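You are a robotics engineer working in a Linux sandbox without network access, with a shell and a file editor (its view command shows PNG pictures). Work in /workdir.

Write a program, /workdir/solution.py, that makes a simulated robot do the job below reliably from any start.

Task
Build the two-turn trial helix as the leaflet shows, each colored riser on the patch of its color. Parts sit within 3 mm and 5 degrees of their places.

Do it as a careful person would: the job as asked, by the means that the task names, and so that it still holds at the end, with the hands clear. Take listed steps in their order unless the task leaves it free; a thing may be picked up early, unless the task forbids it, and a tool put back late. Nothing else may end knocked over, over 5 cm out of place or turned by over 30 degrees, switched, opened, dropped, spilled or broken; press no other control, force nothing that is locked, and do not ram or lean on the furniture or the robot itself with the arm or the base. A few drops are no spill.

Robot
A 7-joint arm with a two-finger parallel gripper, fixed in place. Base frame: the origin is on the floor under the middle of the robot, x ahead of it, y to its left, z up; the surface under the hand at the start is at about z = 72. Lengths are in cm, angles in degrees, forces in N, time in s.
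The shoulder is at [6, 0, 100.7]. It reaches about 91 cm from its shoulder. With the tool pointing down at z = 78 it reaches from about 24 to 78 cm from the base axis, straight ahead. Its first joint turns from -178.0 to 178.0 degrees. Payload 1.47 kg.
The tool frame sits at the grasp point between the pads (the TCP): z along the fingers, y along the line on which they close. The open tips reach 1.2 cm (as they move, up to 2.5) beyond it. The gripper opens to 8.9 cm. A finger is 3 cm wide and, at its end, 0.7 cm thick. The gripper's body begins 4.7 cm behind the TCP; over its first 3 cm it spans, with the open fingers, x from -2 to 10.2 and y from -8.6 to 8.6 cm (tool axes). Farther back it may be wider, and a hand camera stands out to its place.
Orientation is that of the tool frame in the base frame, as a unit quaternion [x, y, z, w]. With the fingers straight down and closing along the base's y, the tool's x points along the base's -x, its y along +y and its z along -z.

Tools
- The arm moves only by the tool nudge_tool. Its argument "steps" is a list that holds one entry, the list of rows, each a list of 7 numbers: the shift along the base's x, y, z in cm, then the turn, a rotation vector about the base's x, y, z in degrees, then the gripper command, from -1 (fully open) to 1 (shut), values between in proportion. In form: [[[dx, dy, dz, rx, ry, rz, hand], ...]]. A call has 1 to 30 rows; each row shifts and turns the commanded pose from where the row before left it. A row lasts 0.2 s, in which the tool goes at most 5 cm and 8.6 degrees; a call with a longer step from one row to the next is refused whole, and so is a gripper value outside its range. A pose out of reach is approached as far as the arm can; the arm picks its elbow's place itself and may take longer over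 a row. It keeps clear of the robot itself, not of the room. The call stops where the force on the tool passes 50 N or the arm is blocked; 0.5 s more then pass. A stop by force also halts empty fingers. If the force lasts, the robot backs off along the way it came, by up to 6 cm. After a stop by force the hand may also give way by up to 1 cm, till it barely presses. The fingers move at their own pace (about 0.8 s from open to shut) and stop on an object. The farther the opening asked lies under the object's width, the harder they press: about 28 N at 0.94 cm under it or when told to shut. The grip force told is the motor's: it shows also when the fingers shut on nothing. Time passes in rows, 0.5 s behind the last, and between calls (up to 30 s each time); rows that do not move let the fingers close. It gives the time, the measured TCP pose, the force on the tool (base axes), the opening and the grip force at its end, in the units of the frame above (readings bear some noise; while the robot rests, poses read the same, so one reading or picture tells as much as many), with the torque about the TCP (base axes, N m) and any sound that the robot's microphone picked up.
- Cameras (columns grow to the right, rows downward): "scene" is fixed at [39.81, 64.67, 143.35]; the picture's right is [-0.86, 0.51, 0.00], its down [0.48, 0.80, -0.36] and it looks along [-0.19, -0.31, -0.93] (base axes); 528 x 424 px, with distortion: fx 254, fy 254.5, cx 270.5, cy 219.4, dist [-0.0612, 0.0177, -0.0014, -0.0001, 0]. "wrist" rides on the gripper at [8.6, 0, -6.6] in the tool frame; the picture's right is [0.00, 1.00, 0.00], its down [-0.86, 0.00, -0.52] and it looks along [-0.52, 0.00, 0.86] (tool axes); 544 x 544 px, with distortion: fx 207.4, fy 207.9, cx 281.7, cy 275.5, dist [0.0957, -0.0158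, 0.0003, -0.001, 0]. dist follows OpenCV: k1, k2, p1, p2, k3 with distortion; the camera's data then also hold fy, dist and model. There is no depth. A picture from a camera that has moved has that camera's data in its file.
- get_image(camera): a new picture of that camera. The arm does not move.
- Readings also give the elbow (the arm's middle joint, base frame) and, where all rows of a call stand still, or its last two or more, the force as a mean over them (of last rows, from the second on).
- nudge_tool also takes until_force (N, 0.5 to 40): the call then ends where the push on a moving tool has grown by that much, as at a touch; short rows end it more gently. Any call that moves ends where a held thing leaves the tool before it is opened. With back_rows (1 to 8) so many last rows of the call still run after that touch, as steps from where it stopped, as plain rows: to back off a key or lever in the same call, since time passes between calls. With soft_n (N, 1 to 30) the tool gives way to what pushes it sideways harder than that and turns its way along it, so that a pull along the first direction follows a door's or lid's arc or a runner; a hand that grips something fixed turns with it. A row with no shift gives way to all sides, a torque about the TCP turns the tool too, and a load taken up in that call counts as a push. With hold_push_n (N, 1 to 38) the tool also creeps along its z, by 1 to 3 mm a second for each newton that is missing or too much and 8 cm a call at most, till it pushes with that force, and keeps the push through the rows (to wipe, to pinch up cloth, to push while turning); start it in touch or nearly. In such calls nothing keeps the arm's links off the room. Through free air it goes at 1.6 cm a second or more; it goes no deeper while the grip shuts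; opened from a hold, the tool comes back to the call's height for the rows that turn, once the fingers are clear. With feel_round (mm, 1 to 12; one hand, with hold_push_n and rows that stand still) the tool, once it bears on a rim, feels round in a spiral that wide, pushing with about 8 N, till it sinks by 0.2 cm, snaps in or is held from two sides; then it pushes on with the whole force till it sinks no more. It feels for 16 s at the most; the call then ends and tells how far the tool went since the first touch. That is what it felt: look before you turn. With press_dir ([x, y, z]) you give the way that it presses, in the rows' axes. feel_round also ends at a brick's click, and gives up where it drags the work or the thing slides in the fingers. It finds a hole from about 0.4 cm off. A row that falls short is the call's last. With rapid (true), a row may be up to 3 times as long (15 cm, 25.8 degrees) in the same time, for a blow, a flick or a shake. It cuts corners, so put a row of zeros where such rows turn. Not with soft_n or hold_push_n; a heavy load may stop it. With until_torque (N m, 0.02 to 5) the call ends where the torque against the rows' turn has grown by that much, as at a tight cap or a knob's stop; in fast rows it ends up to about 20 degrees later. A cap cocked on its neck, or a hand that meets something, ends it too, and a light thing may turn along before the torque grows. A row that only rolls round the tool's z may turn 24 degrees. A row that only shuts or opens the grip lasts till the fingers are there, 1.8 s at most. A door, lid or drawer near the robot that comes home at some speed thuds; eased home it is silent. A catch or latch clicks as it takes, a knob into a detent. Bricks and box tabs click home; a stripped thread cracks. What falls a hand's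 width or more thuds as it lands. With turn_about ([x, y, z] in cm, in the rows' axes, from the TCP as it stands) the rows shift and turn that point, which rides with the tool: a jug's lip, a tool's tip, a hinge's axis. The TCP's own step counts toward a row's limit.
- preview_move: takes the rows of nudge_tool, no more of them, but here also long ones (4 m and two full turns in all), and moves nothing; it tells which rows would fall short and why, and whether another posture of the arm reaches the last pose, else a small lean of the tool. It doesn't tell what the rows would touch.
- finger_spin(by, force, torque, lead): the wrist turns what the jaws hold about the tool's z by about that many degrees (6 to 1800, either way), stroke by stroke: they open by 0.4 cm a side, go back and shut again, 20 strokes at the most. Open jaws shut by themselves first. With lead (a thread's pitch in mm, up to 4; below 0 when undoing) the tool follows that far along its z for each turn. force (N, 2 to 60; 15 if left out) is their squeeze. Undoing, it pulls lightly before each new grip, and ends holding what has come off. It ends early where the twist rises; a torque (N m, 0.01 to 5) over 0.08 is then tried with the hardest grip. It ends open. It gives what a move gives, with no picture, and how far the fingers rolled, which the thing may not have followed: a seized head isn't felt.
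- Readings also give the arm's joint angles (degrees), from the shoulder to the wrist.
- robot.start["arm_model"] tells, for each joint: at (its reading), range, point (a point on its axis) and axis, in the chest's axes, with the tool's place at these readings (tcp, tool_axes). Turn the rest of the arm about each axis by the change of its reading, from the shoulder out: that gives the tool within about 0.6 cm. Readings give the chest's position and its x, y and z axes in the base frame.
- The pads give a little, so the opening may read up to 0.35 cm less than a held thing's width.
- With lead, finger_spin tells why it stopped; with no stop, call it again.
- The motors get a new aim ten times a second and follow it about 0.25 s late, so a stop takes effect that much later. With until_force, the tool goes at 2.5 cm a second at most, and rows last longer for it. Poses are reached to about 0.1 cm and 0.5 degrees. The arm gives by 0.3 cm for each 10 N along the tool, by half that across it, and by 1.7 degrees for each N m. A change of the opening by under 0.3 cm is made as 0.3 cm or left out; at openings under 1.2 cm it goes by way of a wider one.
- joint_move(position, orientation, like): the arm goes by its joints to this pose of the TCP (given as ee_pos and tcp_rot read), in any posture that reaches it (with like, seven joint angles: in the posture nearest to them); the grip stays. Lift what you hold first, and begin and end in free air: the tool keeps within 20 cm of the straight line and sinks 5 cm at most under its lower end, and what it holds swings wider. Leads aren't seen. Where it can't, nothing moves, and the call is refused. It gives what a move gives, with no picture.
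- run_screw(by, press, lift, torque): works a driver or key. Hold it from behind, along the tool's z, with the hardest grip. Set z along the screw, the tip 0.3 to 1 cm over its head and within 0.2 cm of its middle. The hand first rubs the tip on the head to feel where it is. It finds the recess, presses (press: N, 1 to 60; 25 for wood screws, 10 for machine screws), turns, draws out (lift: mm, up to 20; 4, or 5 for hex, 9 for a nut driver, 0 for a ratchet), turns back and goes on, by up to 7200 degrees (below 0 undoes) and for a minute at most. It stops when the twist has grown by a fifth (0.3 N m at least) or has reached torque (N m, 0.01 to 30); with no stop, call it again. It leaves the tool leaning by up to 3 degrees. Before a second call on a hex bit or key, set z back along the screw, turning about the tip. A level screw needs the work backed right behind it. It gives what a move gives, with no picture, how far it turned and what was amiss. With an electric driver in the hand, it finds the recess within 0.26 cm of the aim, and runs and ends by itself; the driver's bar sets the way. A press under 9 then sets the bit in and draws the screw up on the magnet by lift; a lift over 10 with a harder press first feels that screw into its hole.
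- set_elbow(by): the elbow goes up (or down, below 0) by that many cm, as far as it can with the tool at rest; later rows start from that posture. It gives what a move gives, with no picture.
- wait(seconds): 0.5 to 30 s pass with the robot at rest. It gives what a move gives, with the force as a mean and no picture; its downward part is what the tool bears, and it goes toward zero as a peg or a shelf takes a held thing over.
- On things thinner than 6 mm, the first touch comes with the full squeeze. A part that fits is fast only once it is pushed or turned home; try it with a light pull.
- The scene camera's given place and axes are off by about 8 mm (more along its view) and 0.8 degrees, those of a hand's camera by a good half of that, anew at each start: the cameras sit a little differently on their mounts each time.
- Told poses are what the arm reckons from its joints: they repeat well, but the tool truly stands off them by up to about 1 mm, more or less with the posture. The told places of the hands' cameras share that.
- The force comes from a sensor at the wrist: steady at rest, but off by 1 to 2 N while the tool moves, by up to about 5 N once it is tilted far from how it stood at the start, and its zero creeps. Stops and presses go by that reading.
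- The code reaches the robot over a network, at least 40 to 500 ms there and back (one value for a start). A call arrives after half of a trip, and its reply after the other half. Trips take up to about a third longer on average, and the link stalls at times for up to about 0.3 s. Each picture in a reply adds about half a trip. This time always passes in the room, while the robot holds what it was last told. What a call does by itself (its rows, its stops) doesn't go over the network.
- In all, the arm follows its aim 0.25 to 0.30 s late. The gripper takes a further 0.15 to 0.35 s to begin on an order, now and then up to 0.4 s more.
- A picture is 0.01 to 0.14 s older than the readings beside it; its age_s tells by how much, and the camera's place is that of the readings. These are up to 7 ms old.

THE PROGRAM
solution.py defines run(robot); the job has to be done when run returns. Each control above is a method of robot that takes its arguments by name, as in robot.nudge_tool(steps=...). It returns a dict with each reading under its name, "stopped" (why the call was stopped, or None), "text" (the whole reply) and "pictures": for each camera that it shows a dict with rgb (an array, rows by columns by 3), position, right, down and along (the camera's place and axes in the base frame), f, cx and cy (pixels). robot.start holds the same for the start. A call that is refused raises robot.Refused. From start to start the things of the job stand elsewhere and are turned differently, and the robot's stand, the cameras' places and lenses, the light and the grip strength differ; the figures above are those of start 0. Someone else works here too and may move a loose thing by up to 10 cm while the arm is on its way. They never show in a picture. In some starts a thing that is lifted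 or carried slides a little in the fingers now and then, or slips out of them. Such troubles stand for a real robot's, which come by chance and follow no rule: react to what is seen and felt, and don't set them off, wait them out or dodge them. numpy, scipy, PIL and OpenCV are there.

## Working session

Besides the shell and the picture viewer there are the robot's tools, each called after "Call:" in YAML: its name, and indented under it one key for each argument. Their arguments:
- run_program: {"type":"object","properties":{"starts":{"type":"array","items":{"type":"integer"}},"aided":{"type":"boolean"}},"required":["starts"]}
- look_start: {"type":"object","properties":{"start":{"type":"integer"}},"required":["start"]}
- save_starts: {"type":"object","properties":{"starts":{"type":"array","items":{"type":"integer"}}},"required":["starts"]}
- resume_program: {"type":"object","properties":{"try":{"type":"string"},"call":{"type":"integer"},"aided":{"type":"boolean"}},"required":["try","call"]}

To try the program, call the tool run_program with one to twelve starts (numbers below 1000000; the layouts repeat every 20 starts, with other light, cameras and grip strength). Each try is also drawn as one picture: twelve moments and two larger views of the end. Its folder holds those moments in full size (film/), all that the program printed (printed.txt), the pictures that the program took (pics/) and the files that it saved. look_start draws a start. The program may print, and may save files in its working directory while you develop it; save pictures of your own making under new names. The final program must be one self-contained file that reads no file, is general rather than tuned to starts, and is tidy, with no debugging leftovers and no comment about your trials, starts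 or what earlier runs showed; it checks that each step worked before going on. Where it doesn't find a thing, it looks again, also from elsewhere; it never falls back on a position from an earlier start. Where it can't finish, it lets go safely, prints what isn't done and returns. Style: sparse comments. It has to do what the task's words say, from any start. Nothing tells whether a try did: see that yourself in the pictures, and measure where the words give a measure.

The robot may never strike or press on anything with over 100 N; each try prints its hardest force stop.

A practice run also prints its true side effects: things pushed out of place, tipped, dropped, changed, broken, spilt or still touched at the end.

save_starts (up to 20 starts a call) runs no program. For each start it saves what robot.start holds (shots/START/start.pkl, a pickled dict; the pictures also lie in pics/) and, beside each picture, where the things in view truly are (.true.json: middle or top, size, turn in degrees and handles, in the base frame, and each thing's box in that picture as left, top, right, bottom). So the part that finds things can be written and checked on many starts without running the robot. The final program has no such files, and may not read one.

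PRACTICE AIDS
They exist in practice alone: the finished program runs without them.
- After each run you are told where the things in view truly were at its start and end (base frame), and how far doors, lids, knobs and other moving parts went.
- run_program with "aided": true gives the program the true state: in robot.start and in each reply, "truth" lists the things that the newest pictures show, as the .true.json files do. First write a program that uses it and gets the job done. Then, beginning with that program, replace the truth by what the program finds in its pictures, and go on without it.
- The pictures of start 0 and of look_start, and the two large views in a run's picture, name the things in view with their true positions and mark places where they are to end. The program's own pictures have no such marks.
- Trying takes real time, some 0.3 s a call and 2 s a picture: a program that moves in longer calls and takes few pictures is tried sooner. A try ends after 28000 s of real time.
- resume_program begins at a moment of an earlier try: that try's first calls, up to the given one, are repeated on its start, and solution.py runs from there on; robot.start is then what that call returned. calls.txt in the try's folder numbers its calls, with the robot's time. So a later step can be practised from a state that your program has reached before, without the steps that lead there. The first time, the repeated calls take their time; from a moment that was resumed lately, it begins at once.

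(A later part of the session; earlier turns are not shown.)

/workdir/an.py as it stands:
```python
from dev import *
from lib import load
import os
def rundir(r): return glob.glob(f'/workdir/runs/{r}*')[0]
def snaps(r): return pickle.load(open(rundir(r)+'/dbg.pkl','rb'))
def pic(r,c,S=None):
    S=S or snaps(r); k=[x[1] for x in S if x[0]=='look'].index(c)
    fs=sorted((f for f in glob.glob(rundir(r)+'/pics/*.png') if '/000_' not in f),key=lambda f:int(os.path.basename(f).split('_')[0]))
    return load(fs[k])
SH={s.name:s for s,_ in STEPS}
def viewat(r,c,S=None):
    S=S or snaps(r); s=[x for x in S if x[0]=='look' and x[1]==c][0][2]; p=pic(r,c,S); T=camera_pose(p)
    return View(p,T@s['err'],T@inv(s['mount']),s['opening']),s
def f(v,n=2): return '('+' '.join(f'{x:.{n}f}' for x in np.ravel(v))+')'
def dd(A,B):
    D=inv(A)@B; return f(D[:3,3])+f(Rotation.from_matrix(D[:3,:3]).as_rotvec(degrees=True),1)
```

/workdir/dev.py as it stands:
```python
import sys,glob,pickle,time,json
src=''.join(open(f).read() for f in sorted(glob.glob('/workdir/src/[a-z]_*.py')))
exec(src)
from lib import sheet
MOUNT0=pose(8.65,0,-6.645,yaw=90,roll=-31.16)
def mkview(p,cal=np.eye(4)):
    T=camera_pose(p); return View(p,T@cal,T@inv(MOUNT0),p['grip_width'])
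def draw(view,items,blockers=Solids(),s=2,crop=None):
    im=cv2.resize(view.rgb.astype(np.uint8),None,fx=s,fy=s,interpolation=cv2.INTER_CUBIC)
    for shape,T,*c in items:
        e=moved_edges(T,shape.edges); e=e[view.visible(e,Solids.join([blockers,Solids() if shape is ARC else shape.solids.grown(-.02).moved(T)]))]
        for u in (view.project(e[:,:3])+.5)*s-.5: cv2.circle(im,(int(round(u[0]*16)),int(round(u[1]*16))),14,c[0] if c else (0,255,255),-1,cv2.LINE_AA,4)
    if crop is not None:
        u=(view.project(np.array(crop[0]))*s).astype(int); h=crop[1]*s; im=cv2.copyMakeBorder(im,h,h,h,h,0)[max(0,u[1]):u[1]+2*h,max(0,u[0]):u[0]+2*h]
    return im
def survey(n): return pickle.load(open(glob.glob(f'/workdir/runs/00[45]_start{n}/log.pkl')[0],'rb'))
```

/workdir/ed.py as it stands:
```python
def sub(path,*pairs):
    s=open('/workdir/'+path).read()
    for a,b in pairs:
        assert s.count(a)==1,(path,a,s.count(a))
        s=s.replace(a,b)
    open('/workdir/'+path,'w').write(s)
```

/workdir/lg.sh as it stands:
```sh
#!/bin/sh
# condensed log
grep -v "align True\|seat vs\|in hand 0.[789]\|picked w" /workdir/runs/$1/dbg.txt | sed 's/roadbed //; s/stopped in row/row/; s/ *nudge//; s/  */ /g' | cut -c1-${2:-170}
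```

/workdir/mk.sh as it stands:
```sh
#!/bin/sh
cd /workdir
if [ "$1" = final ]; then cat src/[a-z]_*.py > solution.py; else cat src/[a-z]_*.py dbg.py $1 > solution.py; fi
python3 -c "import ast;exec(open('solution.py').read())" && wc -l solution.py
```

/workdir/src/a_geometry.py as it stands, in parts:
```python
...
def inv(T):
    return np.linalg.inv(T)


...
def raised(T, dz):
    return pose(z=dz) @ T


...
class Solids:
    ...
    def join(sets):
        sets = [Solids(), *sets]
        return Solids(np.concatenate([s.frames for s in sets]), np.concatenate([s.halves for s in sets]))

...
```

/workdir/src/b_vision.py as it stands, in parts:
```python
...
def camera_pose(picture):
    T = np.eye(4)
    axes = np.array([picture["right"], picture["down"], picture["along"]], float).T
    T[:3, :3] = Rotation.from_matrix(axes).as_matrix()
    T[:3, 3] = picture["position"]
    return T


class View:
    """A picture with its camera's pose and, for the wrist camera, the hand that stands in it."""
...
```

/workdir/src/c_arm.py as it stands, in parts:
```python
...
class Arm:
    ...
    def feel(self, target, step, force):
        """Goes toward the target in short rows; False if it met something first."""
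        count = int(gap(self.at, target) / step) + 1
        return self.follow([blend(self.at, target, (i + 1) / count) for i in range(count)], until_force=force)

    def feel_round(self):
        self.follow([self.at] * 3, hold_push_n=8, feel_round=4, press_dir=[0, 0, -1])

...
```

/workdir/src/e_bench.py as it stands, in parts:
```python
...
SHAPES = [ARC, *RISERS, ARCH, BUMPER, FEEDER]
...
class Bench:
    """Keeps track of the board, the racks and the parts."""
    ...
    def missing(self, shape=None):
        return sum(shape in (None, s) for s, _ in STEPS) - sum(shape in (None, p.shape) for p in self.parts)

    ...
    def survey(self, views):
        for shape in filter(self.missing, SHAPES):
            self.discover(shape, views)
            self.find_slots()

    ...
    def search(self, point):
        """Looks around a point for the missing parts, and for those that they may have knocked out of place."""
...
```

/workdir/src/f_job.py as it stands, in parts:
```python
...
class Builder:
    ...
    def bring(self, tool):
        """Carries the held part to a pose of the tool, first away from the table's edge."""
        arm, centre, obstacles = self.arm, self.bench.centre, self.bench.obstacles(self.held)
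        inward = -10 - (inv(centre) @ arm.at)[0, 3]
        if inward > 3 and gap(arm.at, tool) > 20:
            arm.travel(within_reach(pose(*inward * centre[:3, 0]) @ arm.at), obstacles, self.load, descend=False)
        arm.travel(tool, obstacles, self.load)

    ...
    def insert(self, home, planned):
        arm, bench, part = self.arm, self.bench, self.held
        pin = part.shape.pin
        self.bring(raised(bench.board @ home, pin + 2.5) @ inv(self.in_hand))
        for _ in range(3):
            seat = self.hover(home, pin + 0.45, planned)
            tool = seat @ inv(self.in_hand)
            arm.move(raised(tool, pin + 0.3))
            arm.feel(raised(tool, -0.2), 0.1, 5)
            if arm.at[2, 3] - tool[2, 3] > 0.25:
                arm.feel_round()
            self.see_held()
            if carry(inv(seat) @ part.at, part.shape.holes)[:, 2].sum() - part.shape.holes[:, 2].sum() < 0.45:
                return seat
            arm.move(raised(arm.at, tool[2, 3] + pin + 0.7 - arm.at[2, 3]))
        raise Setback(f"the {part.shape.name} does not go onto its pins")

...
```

```bash
cd /workdir && cat > t_b.py <<'E'
import re,sys,glob,numpy as np
for d in sorted(glob.glob(f'runs/{sys.argv[1]}_*')):
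    out=[];step=None;ph=''
    for l in open(d+'/dbg.txt'):
        if '=== step' in l: step=l.split('step ')[1].split()[0]; ph='h'
        if 'touch' in l: ph='t'
        if 'nudge 3 F' in l: ph='s'
        if 'inserted' in l: ph+='i'
        m=re.search(r'align \w+ (\S+) \((\S+) (\S+) (\S+)\) (\S+)',l)
        if m and np.hypot(float(m[2]),float(m[3]))>.22: out.append(f'{step}{ph}({m[2]} {m[3]} {m[5]})')
    print(d[9:],*out)
E
python3 t_b.py 015; grep -A22 -m1 "step 1 " runs/015_start29/dbg.txt | cut -c1-150 | cut -d']' -f2
```

```text
start23 0si(0.01 -0.89 -1.12)
start24 8si(0.01 -0.61 0.36)
start25 1si(-0.04 -0.75 -0.59) 2h(0.07 -0.22 -0.53) 4si(-0.42 -0.65 1.32)
start26 3si(0.34 -0.77 -1.16)
start27 0si(0.23 -0.16 -0.40) 1si(-0.26 -0.80 -0.37) 3si(-0.43 -0.43 0.35) 4si(0.22 0.26 -1.27)
start28 8si(-0.11 -0.23 0.10)
start29 3si(-0.28 -0.74 0.06) 6si(-0.22 -0.77 0.21)
start30 2si(0.08 -1.16 -2.25)
start31 3si(0.12 -0.85 -0.37)
start36
 === step 1 yellow riser
   inspect 0.93 (0.02 -0.03 -0.03)(-0.0 -0.2 -0.0) lean 0.2 at (-0.0 -11.5 0.9)
   hold yellow 0.6 (1.0 0.0 0.7) leans 0 0 w 4.0 
   picked w 3.99
   in hand 0.89/58 (-0.07 0.00 -0.10)(0.1 0.3 -0.2)
   align True 0.86 (0.07 0.03 0.06) -0.03
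   seat vs nominal (-0.00 0.00 0.00)(0.0 0.0 0.0) | part vs seat (-0.20 -0.02 3.17)(-0.1 0.3 -0.1)
   in hand 0.85/57 (0.00 0.00 -0.00)(0.0 -0.0 -0.0)
   align True 0.89 (0.02 -0.02 0.02) 0.01
   seat vs nominal (-0.00 0.00 0.00)(0.0 0.0 -0.0) | part vs seat (0.02 -0.02 1.20)(-0.1 -0.2 -0.1)
    nudge 13 F (0.1 -0.7 0.6) w 3.99 z 76.82 stopped in row 9: touch 
    nudge 3 F (0.5 -0.2 0.2) w 3.99 z 76.03 stopped in row 3: it sank and bears again, or is held from two sides 
   in hand 0.86/58 (0.00 -0.00 0.01)(0.0 0.1 -0.0)
   inserted (-0.21 0.02 -0.16)(0.1 0.5 -0.1)
   align True 0.82 (-0.02 0.02 -0.01) 0.03
   confirm (-0.14 0.01 -0.11)(-0.1 0.0 0.1) 0.88/76
 === step 2 green riser
   inspect 0.87 (0.01 -0.03 -0.06)(-0.2 -0.1 -0.4) lean 0.1 at (-0.0 12.0 0.9)
   hold green  0.4 (-0.0 0.0 2.3) leans 0 0 w 4.0 
   picked w 3.99
   in hand 0.86/64 (-0.09 0.00 -0.12)(-0.0 0.2 0.0)
   align True 0.79 (-0.05 0.03 -0.02) 0.02
   seat vs nominal (0.00 0.00 0.00)(0.0 0.0 0.0) | part vs seat (-0.09 -0.05 3.22)(-0.3 -0.0 0.3)
```

```bash
cd /workdir && export OMP_NUM_THREADS=1 OPENBLAS_NUM_THREADS=1; cat > t_a.py <<'E'
from an import *
for r in (23,24,25,26,27,28,29,30,31,36):
    S=snaps(f'015_start{r}'); prev=None; out=[]
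    for x in S:
        if x[0]=='look': continue
        if x[0]=='nudge' and 'feel_round' in x[2]:
            d=np.array(x[3]['ee_pos'])-prev['ee_pos']; out.append(f(d,1)+'%.0fs'%(x[3]['time']-prev['time'])+('' if x[3]['stopped'] else '*'))
            if not x[3]['stopped']: T=x[3]['text']
        prev=x[3]
    print(r,*out)
print(T[:900])
E
python3 t_a.py
```

```text
23 (-0.1 -0.9 -0.7)10s* (-0.2 -0.1 -0.8)4s (-0.1 -0.2 -0.8)4s (-0.1 -0.3 -1.4)7s
24 (-0.1 -0.1 -0.7)3s (0.0 -0.1 -0.7)3s (-0.2 -0.3 -1.4)6s (-0.1 -1.1 -0.6)17s* (0.0 0.1 -1.3)18s* (0.1 0.2 -1.3)18s*
25 (-0.2 -1.0 0.0)17s* (-0.1 -0.1 -0.7)3s (-0.1 -0.1 -0.7)3s (-0.6 -0.6 -1.2)18s*
26 (-0.1 -0.1 -0.7)4s (0.5 -1.0 -0.6)16s* (0.0 0.0 -1.3)3s (-0.1 -0.3 -1.3)18s* (-0.1 0.2 -0.8)9s (-0.2 -0.1 -0.8)4s (0.0 0.0 -1.3)3s
27 (0.2 -0.3 -0.7)18s* (-0.3 -0.9 -0.7)10s* (-0.1 -0.1 -0.7)3s (-0.6 -0.6 -0.6)18s* (0.2 0.1 -1.4)18s* (-0.2 -0.2 -1.4)7s (-0.2 -0.1 -0.8)6s (0.1 0.1 -1.3)18s*
28 (-0.0 -0.1 -0.7)3s (-0.1 -0.4 -0.6)9s (-0.0 0.1 -1.3)18s*
29 (-0.0 -0.1 -0.7)4s (-0.3 0.0 -0.8)6s (-0.4 -0.8 -0.7)16s* (-0.3 -1.0 -1.3)18s* (-0.3 -0.1 -1.4)7s (-0.3 0.1 -0.6)18s*
30 (0.0 -1.2 -0.6)17s* (-0.1 -0.1 -0.7)3s (-0.3 -0.2 -1.3)18s* (-0.2 -0.3 -1.4)9s
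31 (-0.0 -0.2 -0.7)4s (-0.1 -0.0 -0.7)3s (0.0 -0.0 -0.7)3s (0.0 -1.0 -0.6)11s*
36 (-0.1 -0.0 -0.7)4s (-0.2 -0.1 -0.8)4s (-0.1 -0.1 -1.4)5s
time: 289.5
ee_pos: [46.77, 44.95, 78.35]
tcp_rot: [0.715, 0.699, 0.008, 0.001]
ft_force: [2.3, 7.2, 5.1]
mean force: [0.99, -0.3, 6.57]
wrist_torque: [0.11, 0.03, 0.08]
grip_width: 4.0
finger_force: 26.0
joint angles: [45.9, 38.3, 2.3, 94.4, -2.1, 46.4, -39.6]
elbow: [21.39, 16.11, 120.4]
joints allow a turn about the tool's z of: [240.0, -160.0]
the tool went since the first touch: [0.12, -1.05, 0.06]
chest position: [0.02, 0.01, 100.69]
chest axes: [[1.0, 0.0, 0.0], [0.0, 1.0, -0.0001], [0.0, 0.0001, 1.0]]
```

```bash
cd /workdir && python3 - <<'E'
from ed import sub
sub('src/f_job.py',
('''            arm.feel(raised(tool, -0.2), 0.1, 5)
            if arm.at[2, 3] - tool[2, 3] > 0.25:
                arm.feel_round()
''','''            for force in (5, 6):
                if arm.at[2, 3] - tool[2, 3] > 0.25:
                    arm.feel(raised(tool, -0.2), 0.1, force)
            if arm.at[2, 3] - tool[2, 3] > 0.25:
                arm.feel_round()
'''))
E
cat > t_survey.py <<'E'
from an import *
for r in sys.argv[1:]:
    S=snaps(r); looks=[x for x in S if x[0]=='look']; k=[i for i,x in enumerate(looks) if x[2]['parts']][0]; s=looks[k][2]
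    views=[]
    for x in looks[4:14]:
        p=pic(r,x[1],S); T=camera_pose(p); views.append(View(p,T@s['err'],T@inv(s['mount']),x[2]['opening']))
    b=Bench(None); b.board,b.table=s['board'],s['table']; log=[]; t0=time.time()
    real=settle
    def settle(shape,*a):
        fo=real(shape,*a); log.append((shape,fo.score,fo.count)); return fo
    b.survey(views); settle=real
    print(r[4:],'first look',k,'missing',[x.name for x in SHAPES if b.missing(x)],'%.0fs'%(time.time()-t0),*[x.name[:4]+':'+' '.join('%.0f'%(100*sc) for sh,sc,c in log if sh is x) for x in SHAPES],flush=True)
E
export OMP_NUM_THREADS=1 OPENBLAS_NUM_THREADS=1; python3 t_survey.py 015_start2{3,4,5,6,7} > v/o1.txt & python3 t_survey.py 015_start{28,29,30,31,36} > v/o2.txt; wait; cat v/o1.txt v/o2.txt
```

```text
start23 first look 14 missing [] 6s road: red : yell: gree: blue: arch: trac: feed:
start24 first look 14 missing [] 5s road: red : yell: gree: blue: arch: trac: feed:
start25 first look 14 missing [] 4s road: red : yell: gree: blue: arch: trac: feed:
start26 first look 14 missing [] 5s road: red : yell: gree: blue: arch: trac: feed:
start27 first look 14 missing [] 4s road: red : yell: gree: blue: arch: trac: feed:
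start28 first look 14 missing [] 6s road: red : yell: gree: blue: arch: trac: feed:
start29 first look 14 missing [] 5s road: red : yell: gree: blue: arch: trac: feed:
start30 first look 14 missing [] 4s road: red : yell: gree: blue: arch: trac: feed:
start31 first look 14 missing [] 4s road: red : yell: gree: blue: arch: trac: feed:
start36 first look 14 missing [] 5s road: red : yell: gree: blue: arch: trac: feed:
```

```bash
cd /workdir && sed -i 's/^from an import \*/from an import *\nimport dev/; s/^    b.survey(views); settle=real/    dev.settle=settle; b.survey(views); settle=dev.settle=real/' t_survey.py && export OMP_NUM_THREADS=1 OPENBLAS_NUM_THREADS=1; python3 t_survey.py 015_start2{3,4,5,6,7} > v/o1.txt & python3 t_survey.py 015_start{28,29,30,31,36} > v/o2.txt; wait; cat v/o1.txt v/o2.txt | sed 's/first look 14 missing//'
```

```text
start23  [] 5s road:72 63 77 59 70 55 64 63 red :78 yell:86 gree:81 blue:73 arch:84 80 75 79 75 trac:78 feed:72
start24  [] 4s road:83 82 85 84 87 89 83 84 red :88 yell:90 gree:84 blue:83 arch:88 88 84 87 92 trac:89 feed:89
start25  [] 4s road:77 75 82 78 79 78 80 82 red :84 yell:87 gree:89 blue:83 arch:85 84 89 89 92 trac:84 feed:82
start26  [] 5s road:74 81 80 77 75 73 79 84 red :82 yell:89 gree:84 blue:81 arch:86 85 86 85 89 trac:87 feed:77
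start27  [] 5s road:84 83 81 81 86 83 87 85 red :87 yell:94 gree:86 blue:85 arch:86 85 83 88 86 trac:89 feed:88
start28  [] 5s road:83 83 85 82 86 88 85 85 red :37 90 yell:25 88 gree:85 blue:87 arch:90 88 80 81 86 trac:87 feed:89
start29  [] 5s road:79 80 74 80 73 64 65 68 red :84 yell:85 gree:79 blue:88 arch:83 85 85 85 86 trac:77 feed:76
start30  [] 5s road:85 83 83 88 85 88 89 11 12 11 81 red :84 yell:88 gree:88 blue:82 arch:87 83 87 89 75 trac:89 feed:80
start31  [] 5s road:80 85 83 80 80 79 80 81 red :86 yell:92 gree:86 blue:82 arch:83 86 95 83 91 trac:88 feed:82
start36  [] 6s road:68 76 60 65 70 74 69 66 red :80 yell:88 gree:80 blue:76 arch:79 85 84 79 86 trac:79 feed:76
```

```bash
cd /workdir && ./mk.sh
```

```text
1884 solution.py
```

Call:
run_program:
  starts: [40,41,42,45,51,32,33,34,35,37,38,39]

```text
start 40: the program ran to its end; ended at 1047 s after 592 calls; force stops 1, the hardest at 50 N; side effects: none; picture: runs/016_start40/film.png
truly, at the start (base frame, cm): helix baseboard middle [42.8, 31.0, 72.8], turned -45.0 degrees; red riser middle [34.7, 39.1, 74.3], turned 45.0 degrees; yellow riser middle [34.7, 22.9, 74.8], turned -45.0 degrees; green riser middle [51.4, 39.4, 75.4], turned -45.0 degrees; blue riser middle [50.9, 22.8, 75.9], turned 45.0 degrees; arch riser middle [6.0, 48.1, 75.5], turned 50.0 degrees; arch riser middle [12.5, 42.6, 75.5], turned 50.0 degrees; arch riser middle [48.7, 5.0, 75.5], turned 39.0 degrees; arch riser middle [55.9, 0.7, 75.5], turned 45.0 degrees; arch riser middle [60.8, -9.6, 75.2], turned -166.0 degrees; roadbed arc middle [17.9, 48.9, 74.2], turned -40.0 degrees; roadbed arc middle [61.7, 6.6, 74.2], turned -45.0 degrees; roadbed arc middle [21.8, 53.5, 74.2], turned -40.0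 degrees; roadbed arc middle [66.0, 10.9, 74.2], turned -45.0 degrees; roadbed arc middle [25.8, 58.2, 74.2], turned -40.0 degrees; roadbed arc middle [70.3, 15.2, 74.2], turned -45.0 degrees
truly, at the end (base frame, cm): helix baseboard middle [42.8, 31.0, 72.8], turned -45.0 degrees; red riser middle [30.8, 31.0, 74.3], turned 0.0 degrees; yellow riser middle [42.8, 18.9, 74.8], turned 90.0 degrees; green riser middle [54.8, 30.9, 75.4], turned 0.0 degrees; blue riser middle [42.9, 42.9, 75.9], turned 90.0 degrees; arch riser middle [54.9, 30.9, 79.4], turned -1.0 degrees; arch riser middle [42.8, 19.0, 78.3], turned 90.0 degrees; arch riser middle [30.9, 31.1, 77.2], turned 0.0 degrees; arch riser middle [43.0, 42.9, 80.5], turned 89.0 degrees; arch riser middle [30.9, 31.1, 81.6], turned -180.0 degrees; roadbed arc middle [35.5, 38.4, 78.6], turned 45.0 degrees; roadbed arc middle [35.5, 38.5, 83.0], turned 45.0 degrees; roadbed arc middle [50.3, 23.5, 80.8], turned -135.0 degrees; roadbed arc middle [50.4, 38.4, 81.9], turned -45.0 degrees; roadbed arc middle [35.5, 23.6, 79.7], turned 135.0 degrees; roadbed arc middle [50.3, 38.4, 77.5], turned -45.0 degrees
Trying again: the arm did not get to its aim.
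The helix is built.

start 41: the program ran to its end; ended at 1239 s after 686 calls; force stops 0; side effects: none; picture: runs/016_start41/film.png
truly, at the start (base frame, cm): helix baseboard middle [38.6, 33.8, 72.8], turned -42.0 degrees; red riser middle [30.0, 41.5, 74.3], turned 48.0 degrees; yellow riser middle [30.9, 25.2, 74.8], turned -42.0 degrees; green riser middle [46.6, 42.7, 75.4], turned -42.0 degrees; blue riser middle [47.2, 26.1, 75.9], turned 48.0 degrees; arch riser middle [3.7, 48.7, 75.2], turned -133.0 degrees; arch riser middle [9.9, 46.7, 75.5], turned 45.0 degrees; arch riser middle [45.5, 10.4, 75.5], turned 42.0 degrees; arch riser middle [51.2, 4.1, 75.5], turned 42.0 degrees; arch riser middle [56.9, -2.2, 75.5], turned 42.0 degrees; roadbed arc middle [15.7, 52.5, 74.2], turned -45.0 degrees; roadbed arc middle [57.3, 9.6, 74.2], turned -48.0 degrees; roadbed arc middle [20.1, 56.9, 74.2], turned -45.0 degrees; roadbed arc middle [61.9, 13.7, 74.2], turned -48.0 degrees; roadbed arc middle [24.4, 61.2, 74.2], turned -45.0 degrees; roadbed arc middle [66.4, 17.8, 74.2], turned -48.0 degrees
truly, at the end (base frame, cm): helix baseboard middle [38.6, 33.8, 72.8], turned -42.0 degrees; red riser middle [26.6, 33.2, 74.3], turned 3.0 degrees; yellow riser middle [39.3, 21.8, 74.8], turned 93.0 degrees; green riser middle [50.6, 34.5, 75.4], turned 4.0 degrees; blue riser middle [38.0, 45.8, 75.9], turned 93.0 degrees; arch riser middle [26.7, 33.2, 81.6], turned -177.0 degrees; arch riser middle [38.0, 45.8, 80.5], turned 93.0 degrees; arch riser middle [26.6, 33.2, 77.2], turned 3.0 degrees; arch riser middle [39.3, 21.8, 78.3], turned 93.0 degrees; arch riser middle [50.7, 34.5, 79.4], turned 3.0 degrees; roadbed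 arc middle [31.6, 26.0, 79.7], turned 138.0 degrees; roadbed arc middle [30.9, 40.9, 83.0], turned 48.0 degrees; roadbed arc middle [30.8, 40.9, 78.6], turned 48.0 degrees; roadbed arc middle [45.7, 41.7, 81.9], turned -42.0 degrees; roadbed arc middle [45.6, 41.7, 77.5], turned -42.0 degrees; roadbed arc middle [46.5, 26.8, 80.8], turned -132.0 degrees
Trying again: the part has slipped out of the fingers.
Trying again: the part has slipped out of the fingers.
Trying again: the arch riser is no longer in its place.
The helix is built.

start 42: the program ran to its end; ended at 1046 s after 643 calls; force stops 0; side effects: none; picture: runs/016_start42/film.png
truly, at the start (base frame, cm): helix baseboard middle [43.9, 30.3, 72.8], turned -44.0 degrees; red riser middle [35.6, 38.3, 74.3], turned 46.0 degrees; yellow riser middle [36.0, 22.0, 74.8], turned -44.0 degrees; green riser middle [52.2, 39.0, 75.4], turned -44.0 degrees; blue riser middle [52.2, 22.4, 75.9], turned 46.0 degrees; arch riser middle [2.9, 55.0, 75.2], turned 22.0 degrees; arch riser middle [9.7, 42.5, 75.2], turned -121.0 degrees; arch riser middle [49.8, 6.7, 75.5], turned 45.0 degrees; arch riser middle [57.9, -2.2, 75.5], turned -148.0 degrees; arch riser middle [63.9, -8.5, 75.2], turned -8.0 degrees; roadbed arc middle [19.3, 49.0, 74.2], turned -45.0 degrees; roadbed arc middle [61.7, 6.6, 74.2], turned -45.0 degrees; roadbed arc middle [23.6, 53.3, 74.2], turned -45.0 degrees; roadbed arc middle [66.0, 10.9, 74.2], turned -45.0 degrees; roadbed arc middle [27.9, 57.6, 74.2], turned -45.0 degrees; roadbed arc middle [70.3, 15.2, 74.2], turned -45.0 degrees
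truly, at the end (base frame, cm): helix baseboard middle [43.9, 29.6, 72.8], turned -45.0 degrees; red riser middle [31.9, 29.6, 74.3], turned 1.0 degrees; yellow riser middle [44.0, 17.7, 74.8], turned 90.0 degrees; green riser middle [55.9, 29.8, 75.4], turned 0.0 degrees; blue riser middle [43.8, 41.7, 75.9], turned 90.0 degrees; arch riser middle [31.9, 29.7, 81.6], turned 1.0 degrees; arch riser middle [43.8, 41.7, 80.5], turned -90.0 degrees; arch riser middle [31.9, 29.6, 77.2], turned 1.0 degrees; arch riser middle [44.0, 17.7, 78.3], turned -90.0 degrees; arch riser middle [55.9, 29.8, 79.4], turned 0.0 degrees; roadbed arc middle [36.5, 37.1, 83.0], turned 45.0 degrees; roadbed arc middle [36.4, 37.1, 78.6], turned 45.0 degrees; roadbed arc middle [51.3, 37.2, 81.9], turned -44.0 degrees; roadbed arc middle [51.4, 22.4, 80.8], turned -135.0 degrees; roadbed arc middle [51.4, 22.3, 76.4], turned -134.0 degrees; roadbed arc middle [36.6, 22.2, 79.7], turned 135.0 degrees
Trying again: the fingers missed the feeder terminal.
Trying again: the feeder terminal is no longer in its place.
The helix is built.

start 45: the program ran to its end; ended at 933 s after 609 calls; force stops 0; side effects: none; picture: runs/016_start45/film.png
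truly, at the start (base frame, cm): helix baseboard middle [38.9, 33.5, 72.8], turned -43.0 degrees; red riser middle [30.4, 41.3, 74.3], turned 47.0 degrees; yellow riser middle [31.1, 25.1, 74.8], turned -43.0 degrees; green riser middle [47.0, 42.4, 75.4], turned -43.0 degrees; blue riser middle [47.3, 25.8, 75.9], turned 47.0 degrees; arch riser middle [9.9, 68.3, 74.9], turned -137.0 degrees; arch riser middle [5.6, 52.9, 75.5], turned -45.0 degrees; arch riser middle [44.6, 8.9, 75.5], turned -59.0 degrees; arch riser middle [52.0, 1.0, 75.5], turned 7.0 degrees; arch riser middle [57.9, -5.8, 75.2], turned 54.0 degrees; roadbed arc middle [15.7, 52.5, 74.2], turned -45.0 degrees; roadbed arc middle [58.2, 10.1, 74.2], turned -45.0 degrees; roadbed arc middle [20.1, 56.9, 74.2], turned -45.0 degrees; roadbed arc middle [62.5, 14.4, 74.2], turned -45.0 degrees; roadbed arc middle [24.4, 61.2, 74.2], turned -45.0 degrees; roadbed arc middle [66.8, 18.8, 74.2], turned -45.0 degrees
truly, at the end (base frame, cm): helix baseboard middle [39.0, 32.3, 72.8], turned -42.0 degrees; red riser middle [27.1, 31.7, 74.3], turned 3.0 degrees; yellow riser middle [39.6, 20.3, 74.8], turned 93.0 degrees; green riser middle [51.0, 32.9, 75.4], turned 3.0 degrees; blue riser middle [38.5, 44.3, 75.9], turned 93.0 degrees; arch riser middle [39.6, 20.4, 78.3], turned -88.0 degrees; arch riser middle [27.1, 31.8, 81.6], turned -177.0 degrees; arch riser middle [51.0, 32.9, 79.4], turned 3.0 degrees; arch riser middle [27.1, 31.8, 77.2], turned 3.0 degrees; arch riser middle [38.5, 44.3, 80.5], turned 92.0 degrees; roadbed arc middle [46.8, 25.3, 80.8], turned -132.0 degrees; roadbed arc middle [32.0, 24.6, 75.3], turned 138.0 degrees; roadbed arc middle [31.3, 39.5, 83.0], turned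 47.0 degrees; roadbed arc middle [46.8, 25.3, 76.4], turned -132.0 degrees; roadbed arc middle [46.1, 40.1, 81.9], turned -42.0 degrees; roadbed arc middle [31.3, 39.4, 78.6], turned 48.0 degrees
Trying again: the part has slipped out of the fingers.
The helix is built.

start 51: the program ran to its end; ended at 1074 s after 578 calls; force stops 0; side effects: none; picture: runs/016_start51/film.png
truly, at the start (base frame, cm): helix baseboard middle [46.7, 34.0, 72.8], turned -45.0 degrees; red riser middle [38.5, 42.1, 74.3], turned 45.0 degrees; yellow riser middle [38.5, 25.8, 74.8], turned -45.0 degrees; green riser middle [55.1, 42.4, 75.4], turned -45.0 degrees; blue riser middle [54.8, 25.8, 75.9], turned 45.0 degrees; arch riser middle [11.2, 62.8, 75.2], turned 21.0 degrees; arch riser middle [11.5, 46.4, 75.5], turned 92.0 degrees; arch riser middle [53.4, 10.3, 75.5], turned 45.0 degrees; arch riser middle [59.4, 4.3, 75.5], turned 45.0 degrees; arch riser middle [62.2, -3.7, 75.5], turned -24.0 degrees; roadbed arc middle [21.6, 51.6, 74.2], turned -46.0 degrees; roadbed arc middle [65.3, 10.1, 74.2], turned -45.0 degrees; roadbed arc middle [25.9, 55.9, 74.2], turned -46.0 degrees; roadbed arc middle [69.6, 14.4, 74.2], turned -45.0 degrees; roadbed arc middle [30.3, 60.1, 74.2], turned -46.0 degrees; roadbed arc middle [73.9, 18.8, 74.2], turned -45.0 degrees
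truly, at the end (base frame, cm): helix baseboard middle [46.6, 32.9, 72.8], turned -45.0 degrees; yellow riser middle [46.7, 20.9, 74.8], turned 91.0 degrees; green riser middle [58.6, 32.9, 75.4], turned 0.0 degrees; blue riser middle [46.5, 44.8, 75.9], turned 90.0 degrees; arch riser middle [34.6, 32.9, 81.6], turned 0.0 degrees; arch riser middle [34.6, 32.8, 77.2], turned 0.0 degrees; arch riser middle [58.6, 32.9, 79.4], turned 0.0 degrees; arch riser middle [46.6, 44.9, 80.5], turned 90.0 degrees; arch riser middle [46.7, 20.8, 78.3], turned 91.0 degrees; roadbed arc middle [54.1, 25.5, 76.4], turned -135.0 degrees; roadbed arc middle [39.3, 25.4, 79.7], turned 135.0 degrees; roadbed arc middle [39.1, 40.2, 78.6], turned 45.0 degrees; roadbed arc middle [54.1, 25.4, 80.8], turned -135.0 degrees; roadbed arc middle [54.0, 40.4, 77.5], turned -44.0 degrees; roadbed arc middle [54.0, 40.3, 81.9], turned -45.0 degrees; roadbed arc middle [39.2, 25.4, 75.3], turned 135.0 degrees
The helix is built.

start 32: the program ran to its end; ended at 983 s after 571 calls; force stops 0; side effects: none; picture: runs/016_start32/film.png
truly, at the start (base frame, cm): helix baseboard middle [46.1, 26.2, 72.8], turned -42.0 degrees; red riser middle [37.5, 33.9, 74.3], turned 48.0 degrees; yellow riser middle [38.3, 17.6, 74.8], turned -42.0 degrees; green riser middle [54.1, 35.0, 75.4], turned -42.0 degrees; blue riser middle [54.6, 18.4, 75.9], turned 48.0 degrees; arch riser middle [10.5, 43.2, 75.5], turned 47.0 degrees; arch riser middle [14.7, 59.3, 75.2], turned 97.0 degrees; arch riser middle [53.4, 3.2, 75.5], turned 45.0 degrees; arch riser middle [57.8, -4.9, 75.5], turned 5.0 degrees; arch riser middle [65.4, -8.8, 75.5], turned 45.0 degrees; roadbed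 arc middle [23.3, 45.4, 74.2], turned -43.0 degrees; roadbed arc middle [65.3, 3.1, 74.2], turned -45.0 degrees; roadbed arc middle [27.5, 49.8, 74.2], turned -43.0 degrees; roadbed arc middle [69.6, 7.4, 74.2], turned -45.0 degrees; roadbed arc middle [31.6, 54.3, 74.2], turned -43.0 degrees; roadbed arc middle [73.9, 11.7, 74.2], turned -45.0 degrees
truly, at the end (base frame, cm): helix baseboard middle [46.1, 26.2, 72.8], turned -42.0 degrees; red riser middle [34.1, 25.6, 74.3], turned 3.0 degrees; yellow riser middle [46.7, 14.2, 74.8], turned 93.0 degrees; green riser middle [58.1, 26.8, 75.4], turned 3.0 degrees; blue riser middle [45.5, 38.2, 75.9], turned 92.0 degrees; arch riser middle [46.7, 14.2, 78.3], turned 93.0 degrees; arch riser middle [34.1, 25.7, 81.6], turned 3.0 degrees; arch riser middle [58.1, 26.8, 79.4], turned 3.0 degrees; arch riser middle [34.1, 25.6, 77.2], turned 3.0 degrees; arch riser middle [45.5, 38.2, 80.5], turned 92.0 degrees; roadbed arc middle [38.3, 33.3, 83.0], turned 48.0 degrees; roadbed arc middle [39.1, 18.5, 79.7], turned 138.0 degrees; roadbed arc middle [53.1, 34.0, 81.9], turned -42.0 degrees; roadbed arc middle [38.3, 33.3, 78.6], turned 48.0 degrees; roadbed arc middle [53.9, 19.2, 80.8], turned -132.0 degrees; roadbed arc middle [53.9, 19.1, 76.4], turned -132.0 degrees
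The helix is built.

start 33: the program ran to its end; ended at 1012 s after 659 calls; force stops 0; side effects: none; picture: runs/016_start33/film.png
truly, at the start (base frame, cm): helix baseboard middle [42.2, 31.5, 72.8], turned -47.0 degrees; red riser middle [34.4, 39.9, 74.3], turned 43.0 degrees; yellow riser middle [33.7, 23.7, 74.8], turned -47.0 degrees; green riser middle [51.0, 39.6, 75.4], turned -47.0 degrees; blue riser middle [50.0, 23.0, 75.9], turned 43.0 degrees; arch riser middle [4.0, 48.7, 75.5], turned -108.0 degrees; arch riser middle [10.4, 44.9, 75.5], turned 46.0 degrees; arch riser middle [53.1, 1.2, 75.5], turned -122.0 degrees; arch riser middle [58.2, -2.1, 75.5], turned 52.0 degrees; arch riser middle [61.4, -9.5, 75.5], turned -26.0 degrees; roadbed arc middle [16.2, 50.9, 74.2], turned -44.0 degrees; roadbed arc middle [63.3, 4.4, 74.2], turned -38.0 degrees; roadbed arc middle [20.5, 55.3, 74.2], turned -44.0 degrees; roadbed arc middle [67.0, 9.2, 74.2], turned -38.0 degrees; roadbed arc middle [24.7, 59.6, 74.2], turned -44.0 degrees; roadbed arc middle [70.8, 14.1, 74.2], turned -38.0 degrees
truly, at the end (base frame, cm): helix baseboard middle [42.2, 31.5, 72.8], turned -47.0 degrees; yellow riser middle [41.7, 19.5, 74.8], turned 88.0 degrees; green riser middle [54.2, 30.9, 75.4], turned -2.0 degrees; blue riser middle [42.7, 43.5, 75.9], turned 88.0 degrees; arch riser middle [30.2, 32.0, 77.2], turned 178.0 degrees; arch riser middle [54.2, 31.0, 79.4], turned -2.0 degrees; arch riser middle [30.2, 32.0, 81.6], turned 178.0 degrees; arch riser middle [42.7, 43.5, 80.5], turned 87.0 degrees; arch riser middle [41.7, 19.5, 78.3], turned 88.0 degrees; roadbed arc middle [34.5, 24.4, 79.7], turned 133.0 degrees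; roadbed arc middle [35.1, 39.2, 78.6], turned 42.0 degrees; roadbed arc middle [50.0, 38.6, 81.9], turned -47.0 degrees; roadbed arc middle [49.9, 38.6, 77.5], turned -47.0 degrees; roadbed arc middle [49.4, 23.8, 80.8], turned -137.0 degrees; roadbed arc middle [49.3, 23.8, 76.4], turned -137.0 degrees; roadbed arc middle [35.1, 39.2, 83.0], turned 43.0 degrees
Trying again: the fingers met something at the roadbed arc.
Trying again: the fingers met something at the roadbed arc.
Trying again: the fingers met something at the roadbed arc.
Trying again: the fingers met something at the roadbed arc.
The helix is built.

start 34: the program ran to its end; ended at 1038 s after 590 calls; force stops 0; side effects: none; picture: runs/016_start34/film.png
truly, at the start (base frame, cm): helix baseboard middle [53.7, 32.3, 72.8], turned 44.0 degrees; red riser middle [45.3, 24.4, 74.3], turned 134.0 degrees; yellow riser middle [61.6, 24.0, 74.8], turned 44.0 degrees; green riser middle [45.4, 41.0, 75.4], turned 44.0 degrees; blue riser middle [62.0, 40.3, 75.9], turned 134.0 degrees; arch riser middle [7.1, 47.0, 75.5], turned 61.0 degrees; arch riser middle [17.0, 39.6, 75.5], turned 45.0 degrees; arch riser middle [53.4, 3.2, 75.5], turned 45.0 degrees; arch riser middle [56.8, -4.4, 75.2], turned 44.0 degrees; arch riser middle [64.7, -11.2, 75.5], turned -81.0 degrees; roadbed arc middle [22.8, 45.5, 74.2], turned -45.0 degrees; roadbed arc middle [65.3, 3.1, 74.2], turned -45.0 degrees; roadbed arc middle [27.1, 49.8, 74.2], turned -45.0 degrees; roadbed arc middle [69.6, 7.4, 74.2], turned -45.0 degrees; roadbed arc middle [31.4, 54.1, 74.2], turned -45.0 degrees; roadbed arc middle [73.9, 11.7, 74.2], turned -45.0 degrees
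truly, at the end (base frame, cm): helix baseboard middle [53.7, 32.4, 72.8], turned 44.0 degrees; red riser middle [53.4, 20.4, 74.3], turned -91.0 degrees; yellow riser middle [65.7, 32.1, 74.8], turned -1.0 degrees; green riser middle [53.9, 44.4, 75.4], turned 89.0 degrees; blue riser middle [41.7, 32.6, 75.9], turned 178.0 degrees; arch riser middle [53.5, 20.4, 77.2], turned 89.0 degrees; arch riser middle [65.7, 32.1, 78.3], turned -2.0 degrees; arch riser middle [54.0, 44.4, 79.4], turned 89.0 degrees; arch riser middle [53.5, 20.4, 81.6], turned 89.0 degrees; arch riser middle [41.8, 32.7, 80.5], turned -1.0 degrees; roadbed arc middle [61.2, 39.6, 76.4], turned -46.0 degrees; roadbed arc middle [61.0, 24.8, 79.7], turned -136.0 degrees; roadbed arc middle [46.2, 25.1, 78.6], turned 134.0 degrees; roadbed arc middle [61.3, 39.6, 80.8], turned -46.0 degrees; roadbed arc middle [46.5, 40.0, 77.5], turned 44.0 degrees; roadbed arc middle [46.5, 40.0, 81.9], turned 44.0 degrees
The helix is built.

start 35: the program ran to its end; ended at 937 s after 588 calls; force stops 0; side effects: none; picture: runs/016_start35/film.png
truly, at the start (base frame, cm): helix baseboard middle [35.4, 37.3, 72.8], turned -43.0 degrees; red riser middle [26.9, 45.1, 74.3], turned 47.0 degrees; yellow riser middle [27.6, 28.8, 74.8], turned -43.0 degrees; green riser middle [43.5, 46.1, 75.4], turned -43.0 degrees; blue riser middle [43.8, 29.5, 75.9], turned 47.0 degrees; arch riser middle [-4.1, 56.6, 75.4], turned -93.0 degrees; arch riser middle [6.3, 50.2, 75.5], turned 45.0 degrees; arch riser middle [43.5, 11.7, 75.5], turned -115.0 degrees; arch riser middle [48.8, 7.8, 75.5], turned 45.0 degrees; arch riser middle [54.8, 1.8, 75.5], turned 45.0 degrees; roadbed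 arc middle [12.2, 56.1, 74.2], turned -45.0 degrees; roadbed arc middle [54.7, 13.7, 74.2], turned -45.0 degrees; roadbed arc middle [16.5, 60.4, 74.2], turned -45.0 degrees; roadbed arc middle [59.0, 18.0, 74.2], turned -45.0 degrees; roadbed arc middle [20.8, 64.7, 74.2], turned -45.0 degrees; roadbed arc middle [63.3, 22.3, 74.2], turned -45.0 degrees
truly, at the end (base frame, cm): helix baseboard middle [35.5, 36.9, 72.8], turned -43.0 degrees; yellow riser middle [36.1, 24.9, 74.8], turned -88.0 degrees; green riser middle [47.5, 37.4, 75.4], turned -178.0 degrees; blue riser middle [35.0, 48.9, 75.9], turned 92.0 degrees; arch riser middle [23.7, 36.4, 81.6], turned -178.0 degrees; arch riser middle [36.1, 25.0, 78.3], turned 93.0 degrees; arch riser middle [35.0, 48.9, 80.5], turned -88.0 degrees; arch riser middle [47.6, 37.5, 79.4], turned 2.0 degrees; arch riser middle [23.6, 36.4, 77.2], turned 2.0 degrees; roadbed arc middle [28.5, 29.2, 79.7], turned 137.0 degrees; roadbed arc middle [43.4, 29.9, 80.8], turned -133.0 degrees; roadbed arc middle [27.8, 44.0, 78.6], turned 47.0 degrees; roadbed arc middle [27.9, 44.0, 83.0], turned 48.0 degrees; roadbed arc middle [42.6, 44.6, 77.5], turned -43.0 degrees; roadbed arc middle [42.7, 44.7, 81.9], turned -42.0 degrees; roadbed arc middle [43.3, 29.8, 76.4], turned -133.0 degrees
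The helix is built.

start 37: the program ran to its end; ended at 956 s after 573 calls; force stops 0; side effects: none; picture: runs/016_start37/film.png
truly, at the start (base frame, cm): helix baseboard middle [46.6, 33.5, 72.8], turned -52.0 degrees; red riser middle [39.5, 42.5, 74.3], turned 38.0 degrees; yellow riser middle [37.6, 26.3, 74.8], turned -52.0 degrees; green riser middle [56.0, 40.9, 75.4], turned -52.0 degrees; blue riser middle [53.7, 24.5, 75.9], turned 38.0 degrees; arch riser middle [8.7, 53.6, 75.5], turned 49.0 degrees; arch riser middle [15.1, 48.0, 75.5], turned 49.0 degrees; arch riser middle [52.4, 6.6, 75.5], turned 108.0 degrees; arch riser middle [59.9, 2.6, 75.5], turned 43.0 degrees; arch riser middle [65.6, -3.7, 75.5], turned 43.0 degrees; roadbed arc middle [20.5, 54.3, 74.2], turned -41.0 degrees; roadbed arc middle [65.9, 8.2, 74.2], turned -47.0 degrees; roadbed arc middle [24.5, 59.0, 74.2], turned -41.0 degrees; roadbed arc middle [70.4, 12.4, 74.2], turned -47.0 degrees; roadbed arc middle [28.4, 63.6, 74.2], turned -41.0 degrees; roadbed arc middle [74.9, 16.5, 74.2], turned -47.0 degrees
truly, at the end (base frame, cm): helix baseboard middle [46.6, 33.5, 72.8], turned -52.0 degrees; red riser middle [34.6, 34.9, 74.3], turned -6.0 degrees; yellow riser middle [45.2, 21.6, 74.8], turned -97.0 degrees; green riser middle [58.5, 32.0, 75.4], turned 173.0 degrees; blue riser middle [48.0, 45.4, 75.9], turned 83.0 degrees; arch riser middle [48.0, 45.5, 80.5], turned 83.0 degrees; arch riser middle [34.7, 34.9, 77.2], turned -7.0 degrees; arch riser middle [34.7, 34.9, 81.6], turned 173.0 degrees; arch riser middle [45.2, 21.6, 78.3], turned 83.0 degrees; arch riser middle [58.5, 32.1, 79.4], turned -6.0 degrees; roadbed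 arc middle [40.1, 41.7, 78.6], turned 39.0 degrees; roadbed arc middle [53.2, 25.2, 80.8], turned -142.0 degrees; roadbed arc middle [54.8, 40.0, 77.5], turned -52.0 degrees; roadbed arc middle [38.4, 27.0, 79.7], turned 129.0 degrees; roadbed arc middle [38.4, 27.0, 75.3], turned 128.0 degrees; roadbed arc middle [54.9, 40.0, 81.9], turned -52.0 degrees
The helix is built.

start 38: the program ran to its end; ended at 948 s after 625 calls; force stops 0; side effects: none; picture: runs/016_start38/film.png
truly, at the start (base frame, cm): helix baseboard middle [46.9, 26.3, 72.8], turned -43.0 degrees; red riser middle [38.5, 34.1, 74.3], turned 47.0 degrees; yellow riser middle [39.0, 17.9, 74.8], turned -43.0 degrees; green riser middle [55.0, 35.1, 75.4], turned -43.0 degrees; blue riser middle [55.3, 18.5, 75.9], turned 47.0 degrees; arch riser middle [6.1, 45.2, 75.2], turned 20.0 degrees; arch riser middle [15.2, 41.1, 75.5], turned 45.0 degrees; arch riser middle [53.4, 3.2, 75.5], turned 45.0 degrees; arch riser middle [58.1, -5.6, 75.5], turned 165.0 degrees; arch riser middle [65.8, -13.6, 75.2], turned 158.0 degrees; roadbed arc middle [21.1, 46.9, 74.2], turned -45.0 degrees; roadbed arc middle [65.3, 3.1, 74.2], turned -45.0 degrees; roadbed arc middle [25.4, 51.2, 74.2], turned -45.0 degrees; roadbed arc middle [69.6, 7.4, 74.2], turned -45.0 degrees; roadbed arc middle [29.7, 55.5, 74.2], turned -45.0 degrees; roadbed arc middle [73.9, 11.7, 74.2], turned -45.0 degrees
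truly, at the end (base frame, cm): helix baseboard middle [46.9, 26.3, 72.8], turned -43.0 degrees; red riser middle [34.9, 25.9, 74.3], turned 2.0 degrees; yellow riser middle [47.3, 14.4, 74.8], turned 92.0 degrees; green riser middle [58.9, 26.8, 75.4], turned 2.0 degrees; blue riser middle [46.5, 38.4, 75.9], turned 92.0 degrees; arch riser middle [34.9, 26.0, 81.6], turned 2.0 degrees; arch riser middle [47.3, 14.4, 78.3], turned 92.0 degrees; arch riser middle [58.9, 26.8, 79.4], turned 2.0 degrees; arch riser middle [34.9, 26.0, 77.2], turned -178.0 degrees; arch riser middle [46.5, 38.4, 80.5], turned -88.0 degrees; roadbed arc middle [54.6, 19.2, 80.8], turned -133.0 degrees; roadbed arc middle [39.3, 33.6, 83.0], turned 47.0 degrees; roadbed arc middle [39.7, 18.7, 79.7], turned 137.0 degrees; roadbed arc middle [54.0, 34.0, 81.9], turned -43.0 degrees; roadbed arc middle [54.6, 19.2, 76.4], turned -133.0 degrees; roadbed arc middle [54.1, 34.1, 77.5], turned -43.0 degrees
Trying again: the arch riser is no longer in its place.
The helix is built.

start 39: the program ran to its end; ended at 1209 s after 684 calls; force stops 0; side effects: none; picture: runs/016_start39/film.png
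truly, at the start (base frame, cm): helix baseboard middle [36.7, 36.7, 72.8], turned -46.0 degrees; red riser middle [28.8, 45.1, 74.3], turned 44.0 degrees; yellow riser middle [28.4, 28.8, 74.8], turned -46.0 degrees; green riser middle [45.4, 45.0, 75.4], turned -46.0 degrees; blue riser middle [44.6, 28.4, 75.9], turned 44.0 degrees; arch riser middle [-3.9, 55.0, 75.2], turned 35.0 degrees; arch riser middle [6.3, 50.2, 75.5], turned 45.0 degrees; arch riser middle [41.2, 10.4, 75.2], turned -116.0 degrees; arch riser middle [48.8, 7.8, 75.5], turned 45.0 degrees; arch riser middle [54.8, 1.8, 75.5], turned 45.0 degrees; roadbed arc middle [12.2, 56.1, 74.2], turned -45.0 degrees; roadbed arc middle [54.7, 13.7, 74.2], turned -45.0 degrees; roadbed arc middle [16.5, 60.4, 74.2], turned -45.0 degrees; roadbed arc middle [59.0, 18.0, 74.2], turned -45.0 degrees; roadbed arc middle [20.8, 64.7, 74.2], turned -45.0 degrees; roadbed arc middle [63.3, 22.3, 74.2], turned -45.0 degrees
truly, at the end (base frame, cm): helix baseboard middle [36.7, 36.9, 72.8], turned -47.0 degrees; red riser middle [24.7, 37.2, 74.3], turned -1.0 degrees; yellow riser middle [36.4, 24.9, 74.8], turned -92.0 degrees; green riser middle [48.7, 36.5, 75.4], turned 178.0 degrees; arch riser middle [24.6, 37.3, 81.6], turned -1.0 degrees; arch riser middle [48.7, 36.5, 79.4], turned -2.0 degrees; arch riser middle [37.1, 48.9, 80.5], turned -92.0 degrees; arch riser middle [36.4, 25.0, 78.3], turned 88.0 degrees; arch riser middle [24.7, 37.2, 77.2], turned -1.0 degrees; roadbed arc middle [43.9, 29.2, 80.8], turned -137.0 degrees; roadbed arc middle [29.5, 44.6, 83.0], turned 43.0 degrees; roadbed arc middle [29.1, 29.7, 79.7], turned 133.0 degrees; roadbed arc middle [44.4, 44.1, 81.9],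 turned -47.0 degrees; roadbed arc middle [29.5, 44.6, 78.6], turned 43.0 degrees; roadbed arc middle [29.1, 29.7, 75.3], turned 133.0 degrees; roadbed arc middle [43.9, 29.2, 76.4], turned -137.0 degrees
Trying again: the track bumper does not go onto its pins.
Trying again: the track bumper does not go onto its pins.
Trying again: the arm did not get to its aim.
Trying again: the arm did not get to its aim.
Trying again: the arm did not get to its aim.
Trying again: the arm did not get to its aim.
Trying again: the arm did not get to its aim.
Trying again: the arm did not get to its aim.
Trying again: the arm did not get to its aim.
Trying again: the arm did not get to its aim.
Trying again: the arm did not get to its aim.
Trying again: the arm did not get to its aim.
Trying again: the arm did not get to its aim.
Trying again: the arm did not get to its aim.
Stopped: one step has failed too often.
Not built in: track bumper (part 19).
```

```bash
cd /workdir; grep -A34 -m1 "step 18" runs/016_start39/dbg.txt | sed 's/stopped in row/row/; s/ *nudge//; s/  */ /g; s/seat vs nominal.*| //' | cut -c1-130; echo; grep -A200 -m1 "step 18" runs/016_start39/dbg.txt | grep -A7 -m1 "does not go" | cut -c1-160;  echo ---40; ./lg.sh 016_start40 150 | grep -B4 -A4 '!!!'
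```

```text
[536 879s] === step 18 track bumper
[544 894s] inspect 0.56 (0.01 0.15 -0.15)(-0.7 0.1 0.6) lean 2.6 at (-7.8 16.4 0.1)
[544 894s] hold track 4.2 (-0.0 -0.3 0.8) leans 13 16 w 3.8 
[549 904s] picked w 3.81
[553 916s] in hand 0.56/101 (-0.02 -0.37 -0.11)(-2.0 -0.0 0.1)
[553 916s] align True 0.61 (-0.06 -0.15 0.01) 0.09
[553 916s] part vs seat (0.12 -0.19 3.88)(-2.3 0.1 0.4)
[555 919s] in hand 0.53/101 (-0.00 -0.00 0.00)(0.0 0.0 0.0)
[555 919s] align True 0.57 (-0.00 0.04 -0.01) -0.04
[555 919s] part vs seat (0.06 -0.05 1.81)(-0.1 -0.0 -0.1)
[557 922s] 20 F (0.7 -0.8 2.1) w 3.81 z 88.01 row 6: touch 
[558 924s] 19 F (0.6 -1.0 2.5) w 3.81 z 88.01 row 5: touch 
[559 941s] 3 F (0.6 -2.5 8.8) w 3.81 z 87.99 
[560 941s] in hand 0.55/101 (0.00 0.00 0.00)(-0.0 -0.1 0.1)
[562 943s] in hand 0.54/101 (0.00 0.00 0.00)(0.0 -0.1 -0.0)
[562 943s] align True 0.58 (0.00 0.03 -0.01) -0.14
[562 943s] part vs seat (-0.19 0.06 1.78)(0.1 -0.4 0.6)
[564 947s] 20 F (0.9 -0.7 1.8) w 3.81 z 87.98 row 6: touch 
[565 949s] 18 F (0.8 -0.8 2.0) w 3.81 z 87.98 row 4: touch 
[566 966s] 3 F (1.8 -3.0 9.3) w 3.81 z 87.98 
[567 966s] in hand 0.53/101 (-0.01 0.00 0.00)(-0.0 0.1 -0.1)
[569 968s] in hand 0.54/101 (0.00 -0.00 0.00)(0.0 -0.1 0.0)
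[569 968s] align True 0.58 (-0.02 0.01 0.01) -0.04
[569 968s] part vs seat (-0.25 0.07 1.66)(0.2 -0.0 0.4)
[571 972s] 20 F (1.0 -0.6 1.7) w 3.81 z 87.98 row 7: touch 
[572 974s] 18 F (0.9 -0.8 1.8) w 3.81 z 87.98 row 5: touch 
[573 991s] 3 F (3.1 -2.5 7.6) w 3.81 z 87.98 
[574 991s] in hand 0.56/101 (-0.00 0.00 0.00)(0.0 0.0 -0.0)
[575 993s] !!! insert the track bumper does not go onto its pins
[576 994s] set down
[580 1010s] 18 F (-0.1 0.4 0.3) w 3.81 z 75.81 row 16: touch 
[582 1013s] === step 18 track bumper
[590 1030s] inspect 0.60 (0.15 0.43 -0.41)(2.4 -0.6 0.1) lean 2.0 at (-7.8 16.5 0.1)
[590 1030s] hold track 7.1 (0.0 0.1 1.1) leans 22 24 w 3.8 
[597 1044s] picked w 3.81

[575   993s] !!! insert the track bumper does not go onto its pins
[576   994s]   set down
[580  1010s]    nudge 18 F (-0.1 0.4 0.3) w 3.81 z 75.81 stopped in row 16: touch 
[582  1013s] === step 18 track bumper
[590  1030s]   inspect 0.60 (0.15 0.43 -0.41)(2.4 -0.6 0.1) lean 2.0 at (-7.8 16.5 0.1)
[590  1030s]   hold track  7.1 (0.0 0.1 1.1) leans 22 24 w 3.8 
[597  1044s]   picked w 3.81
[601  1055s]   in hand 0.57/50 (-0.00 -0.20 -0.22)(-12.5 0.2 -0.1)
---40
[229 419s] inserted (0.06 0.02 -0.04)(0.2 0.5 -0.4)
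[233 425s] confirm (-0.02 0.05 -0.06)(0.2 -0.1 -0.2) 0.66/148
[233 425s] === step 7 feeder terminal
[235 434s] 11 F (0.0 -0.5 0.3) w 8.88 z 85.51 row 11: the arm was blocked (hand on something outside) 
[235 434s] !!! inspect the arm did not get to its aim
[236 435s] 3 F (-0.7 1.0 0.9) w 8.88 z 87.28 row 3: the force on the tool passed its limit at 50 N (the readings are from after the stop) 
[236 435s] === step 7 feeder terminal
[237 435s] joint_move the arm was blocked (hand on something outside); the commanded pose is now the measured one
[246 456s] inspect 0.66 (0.02 -0.04 0.10)(0.2 0.4 -1.1) lean 18.1 at (-13.0 43.2 0.3)
```

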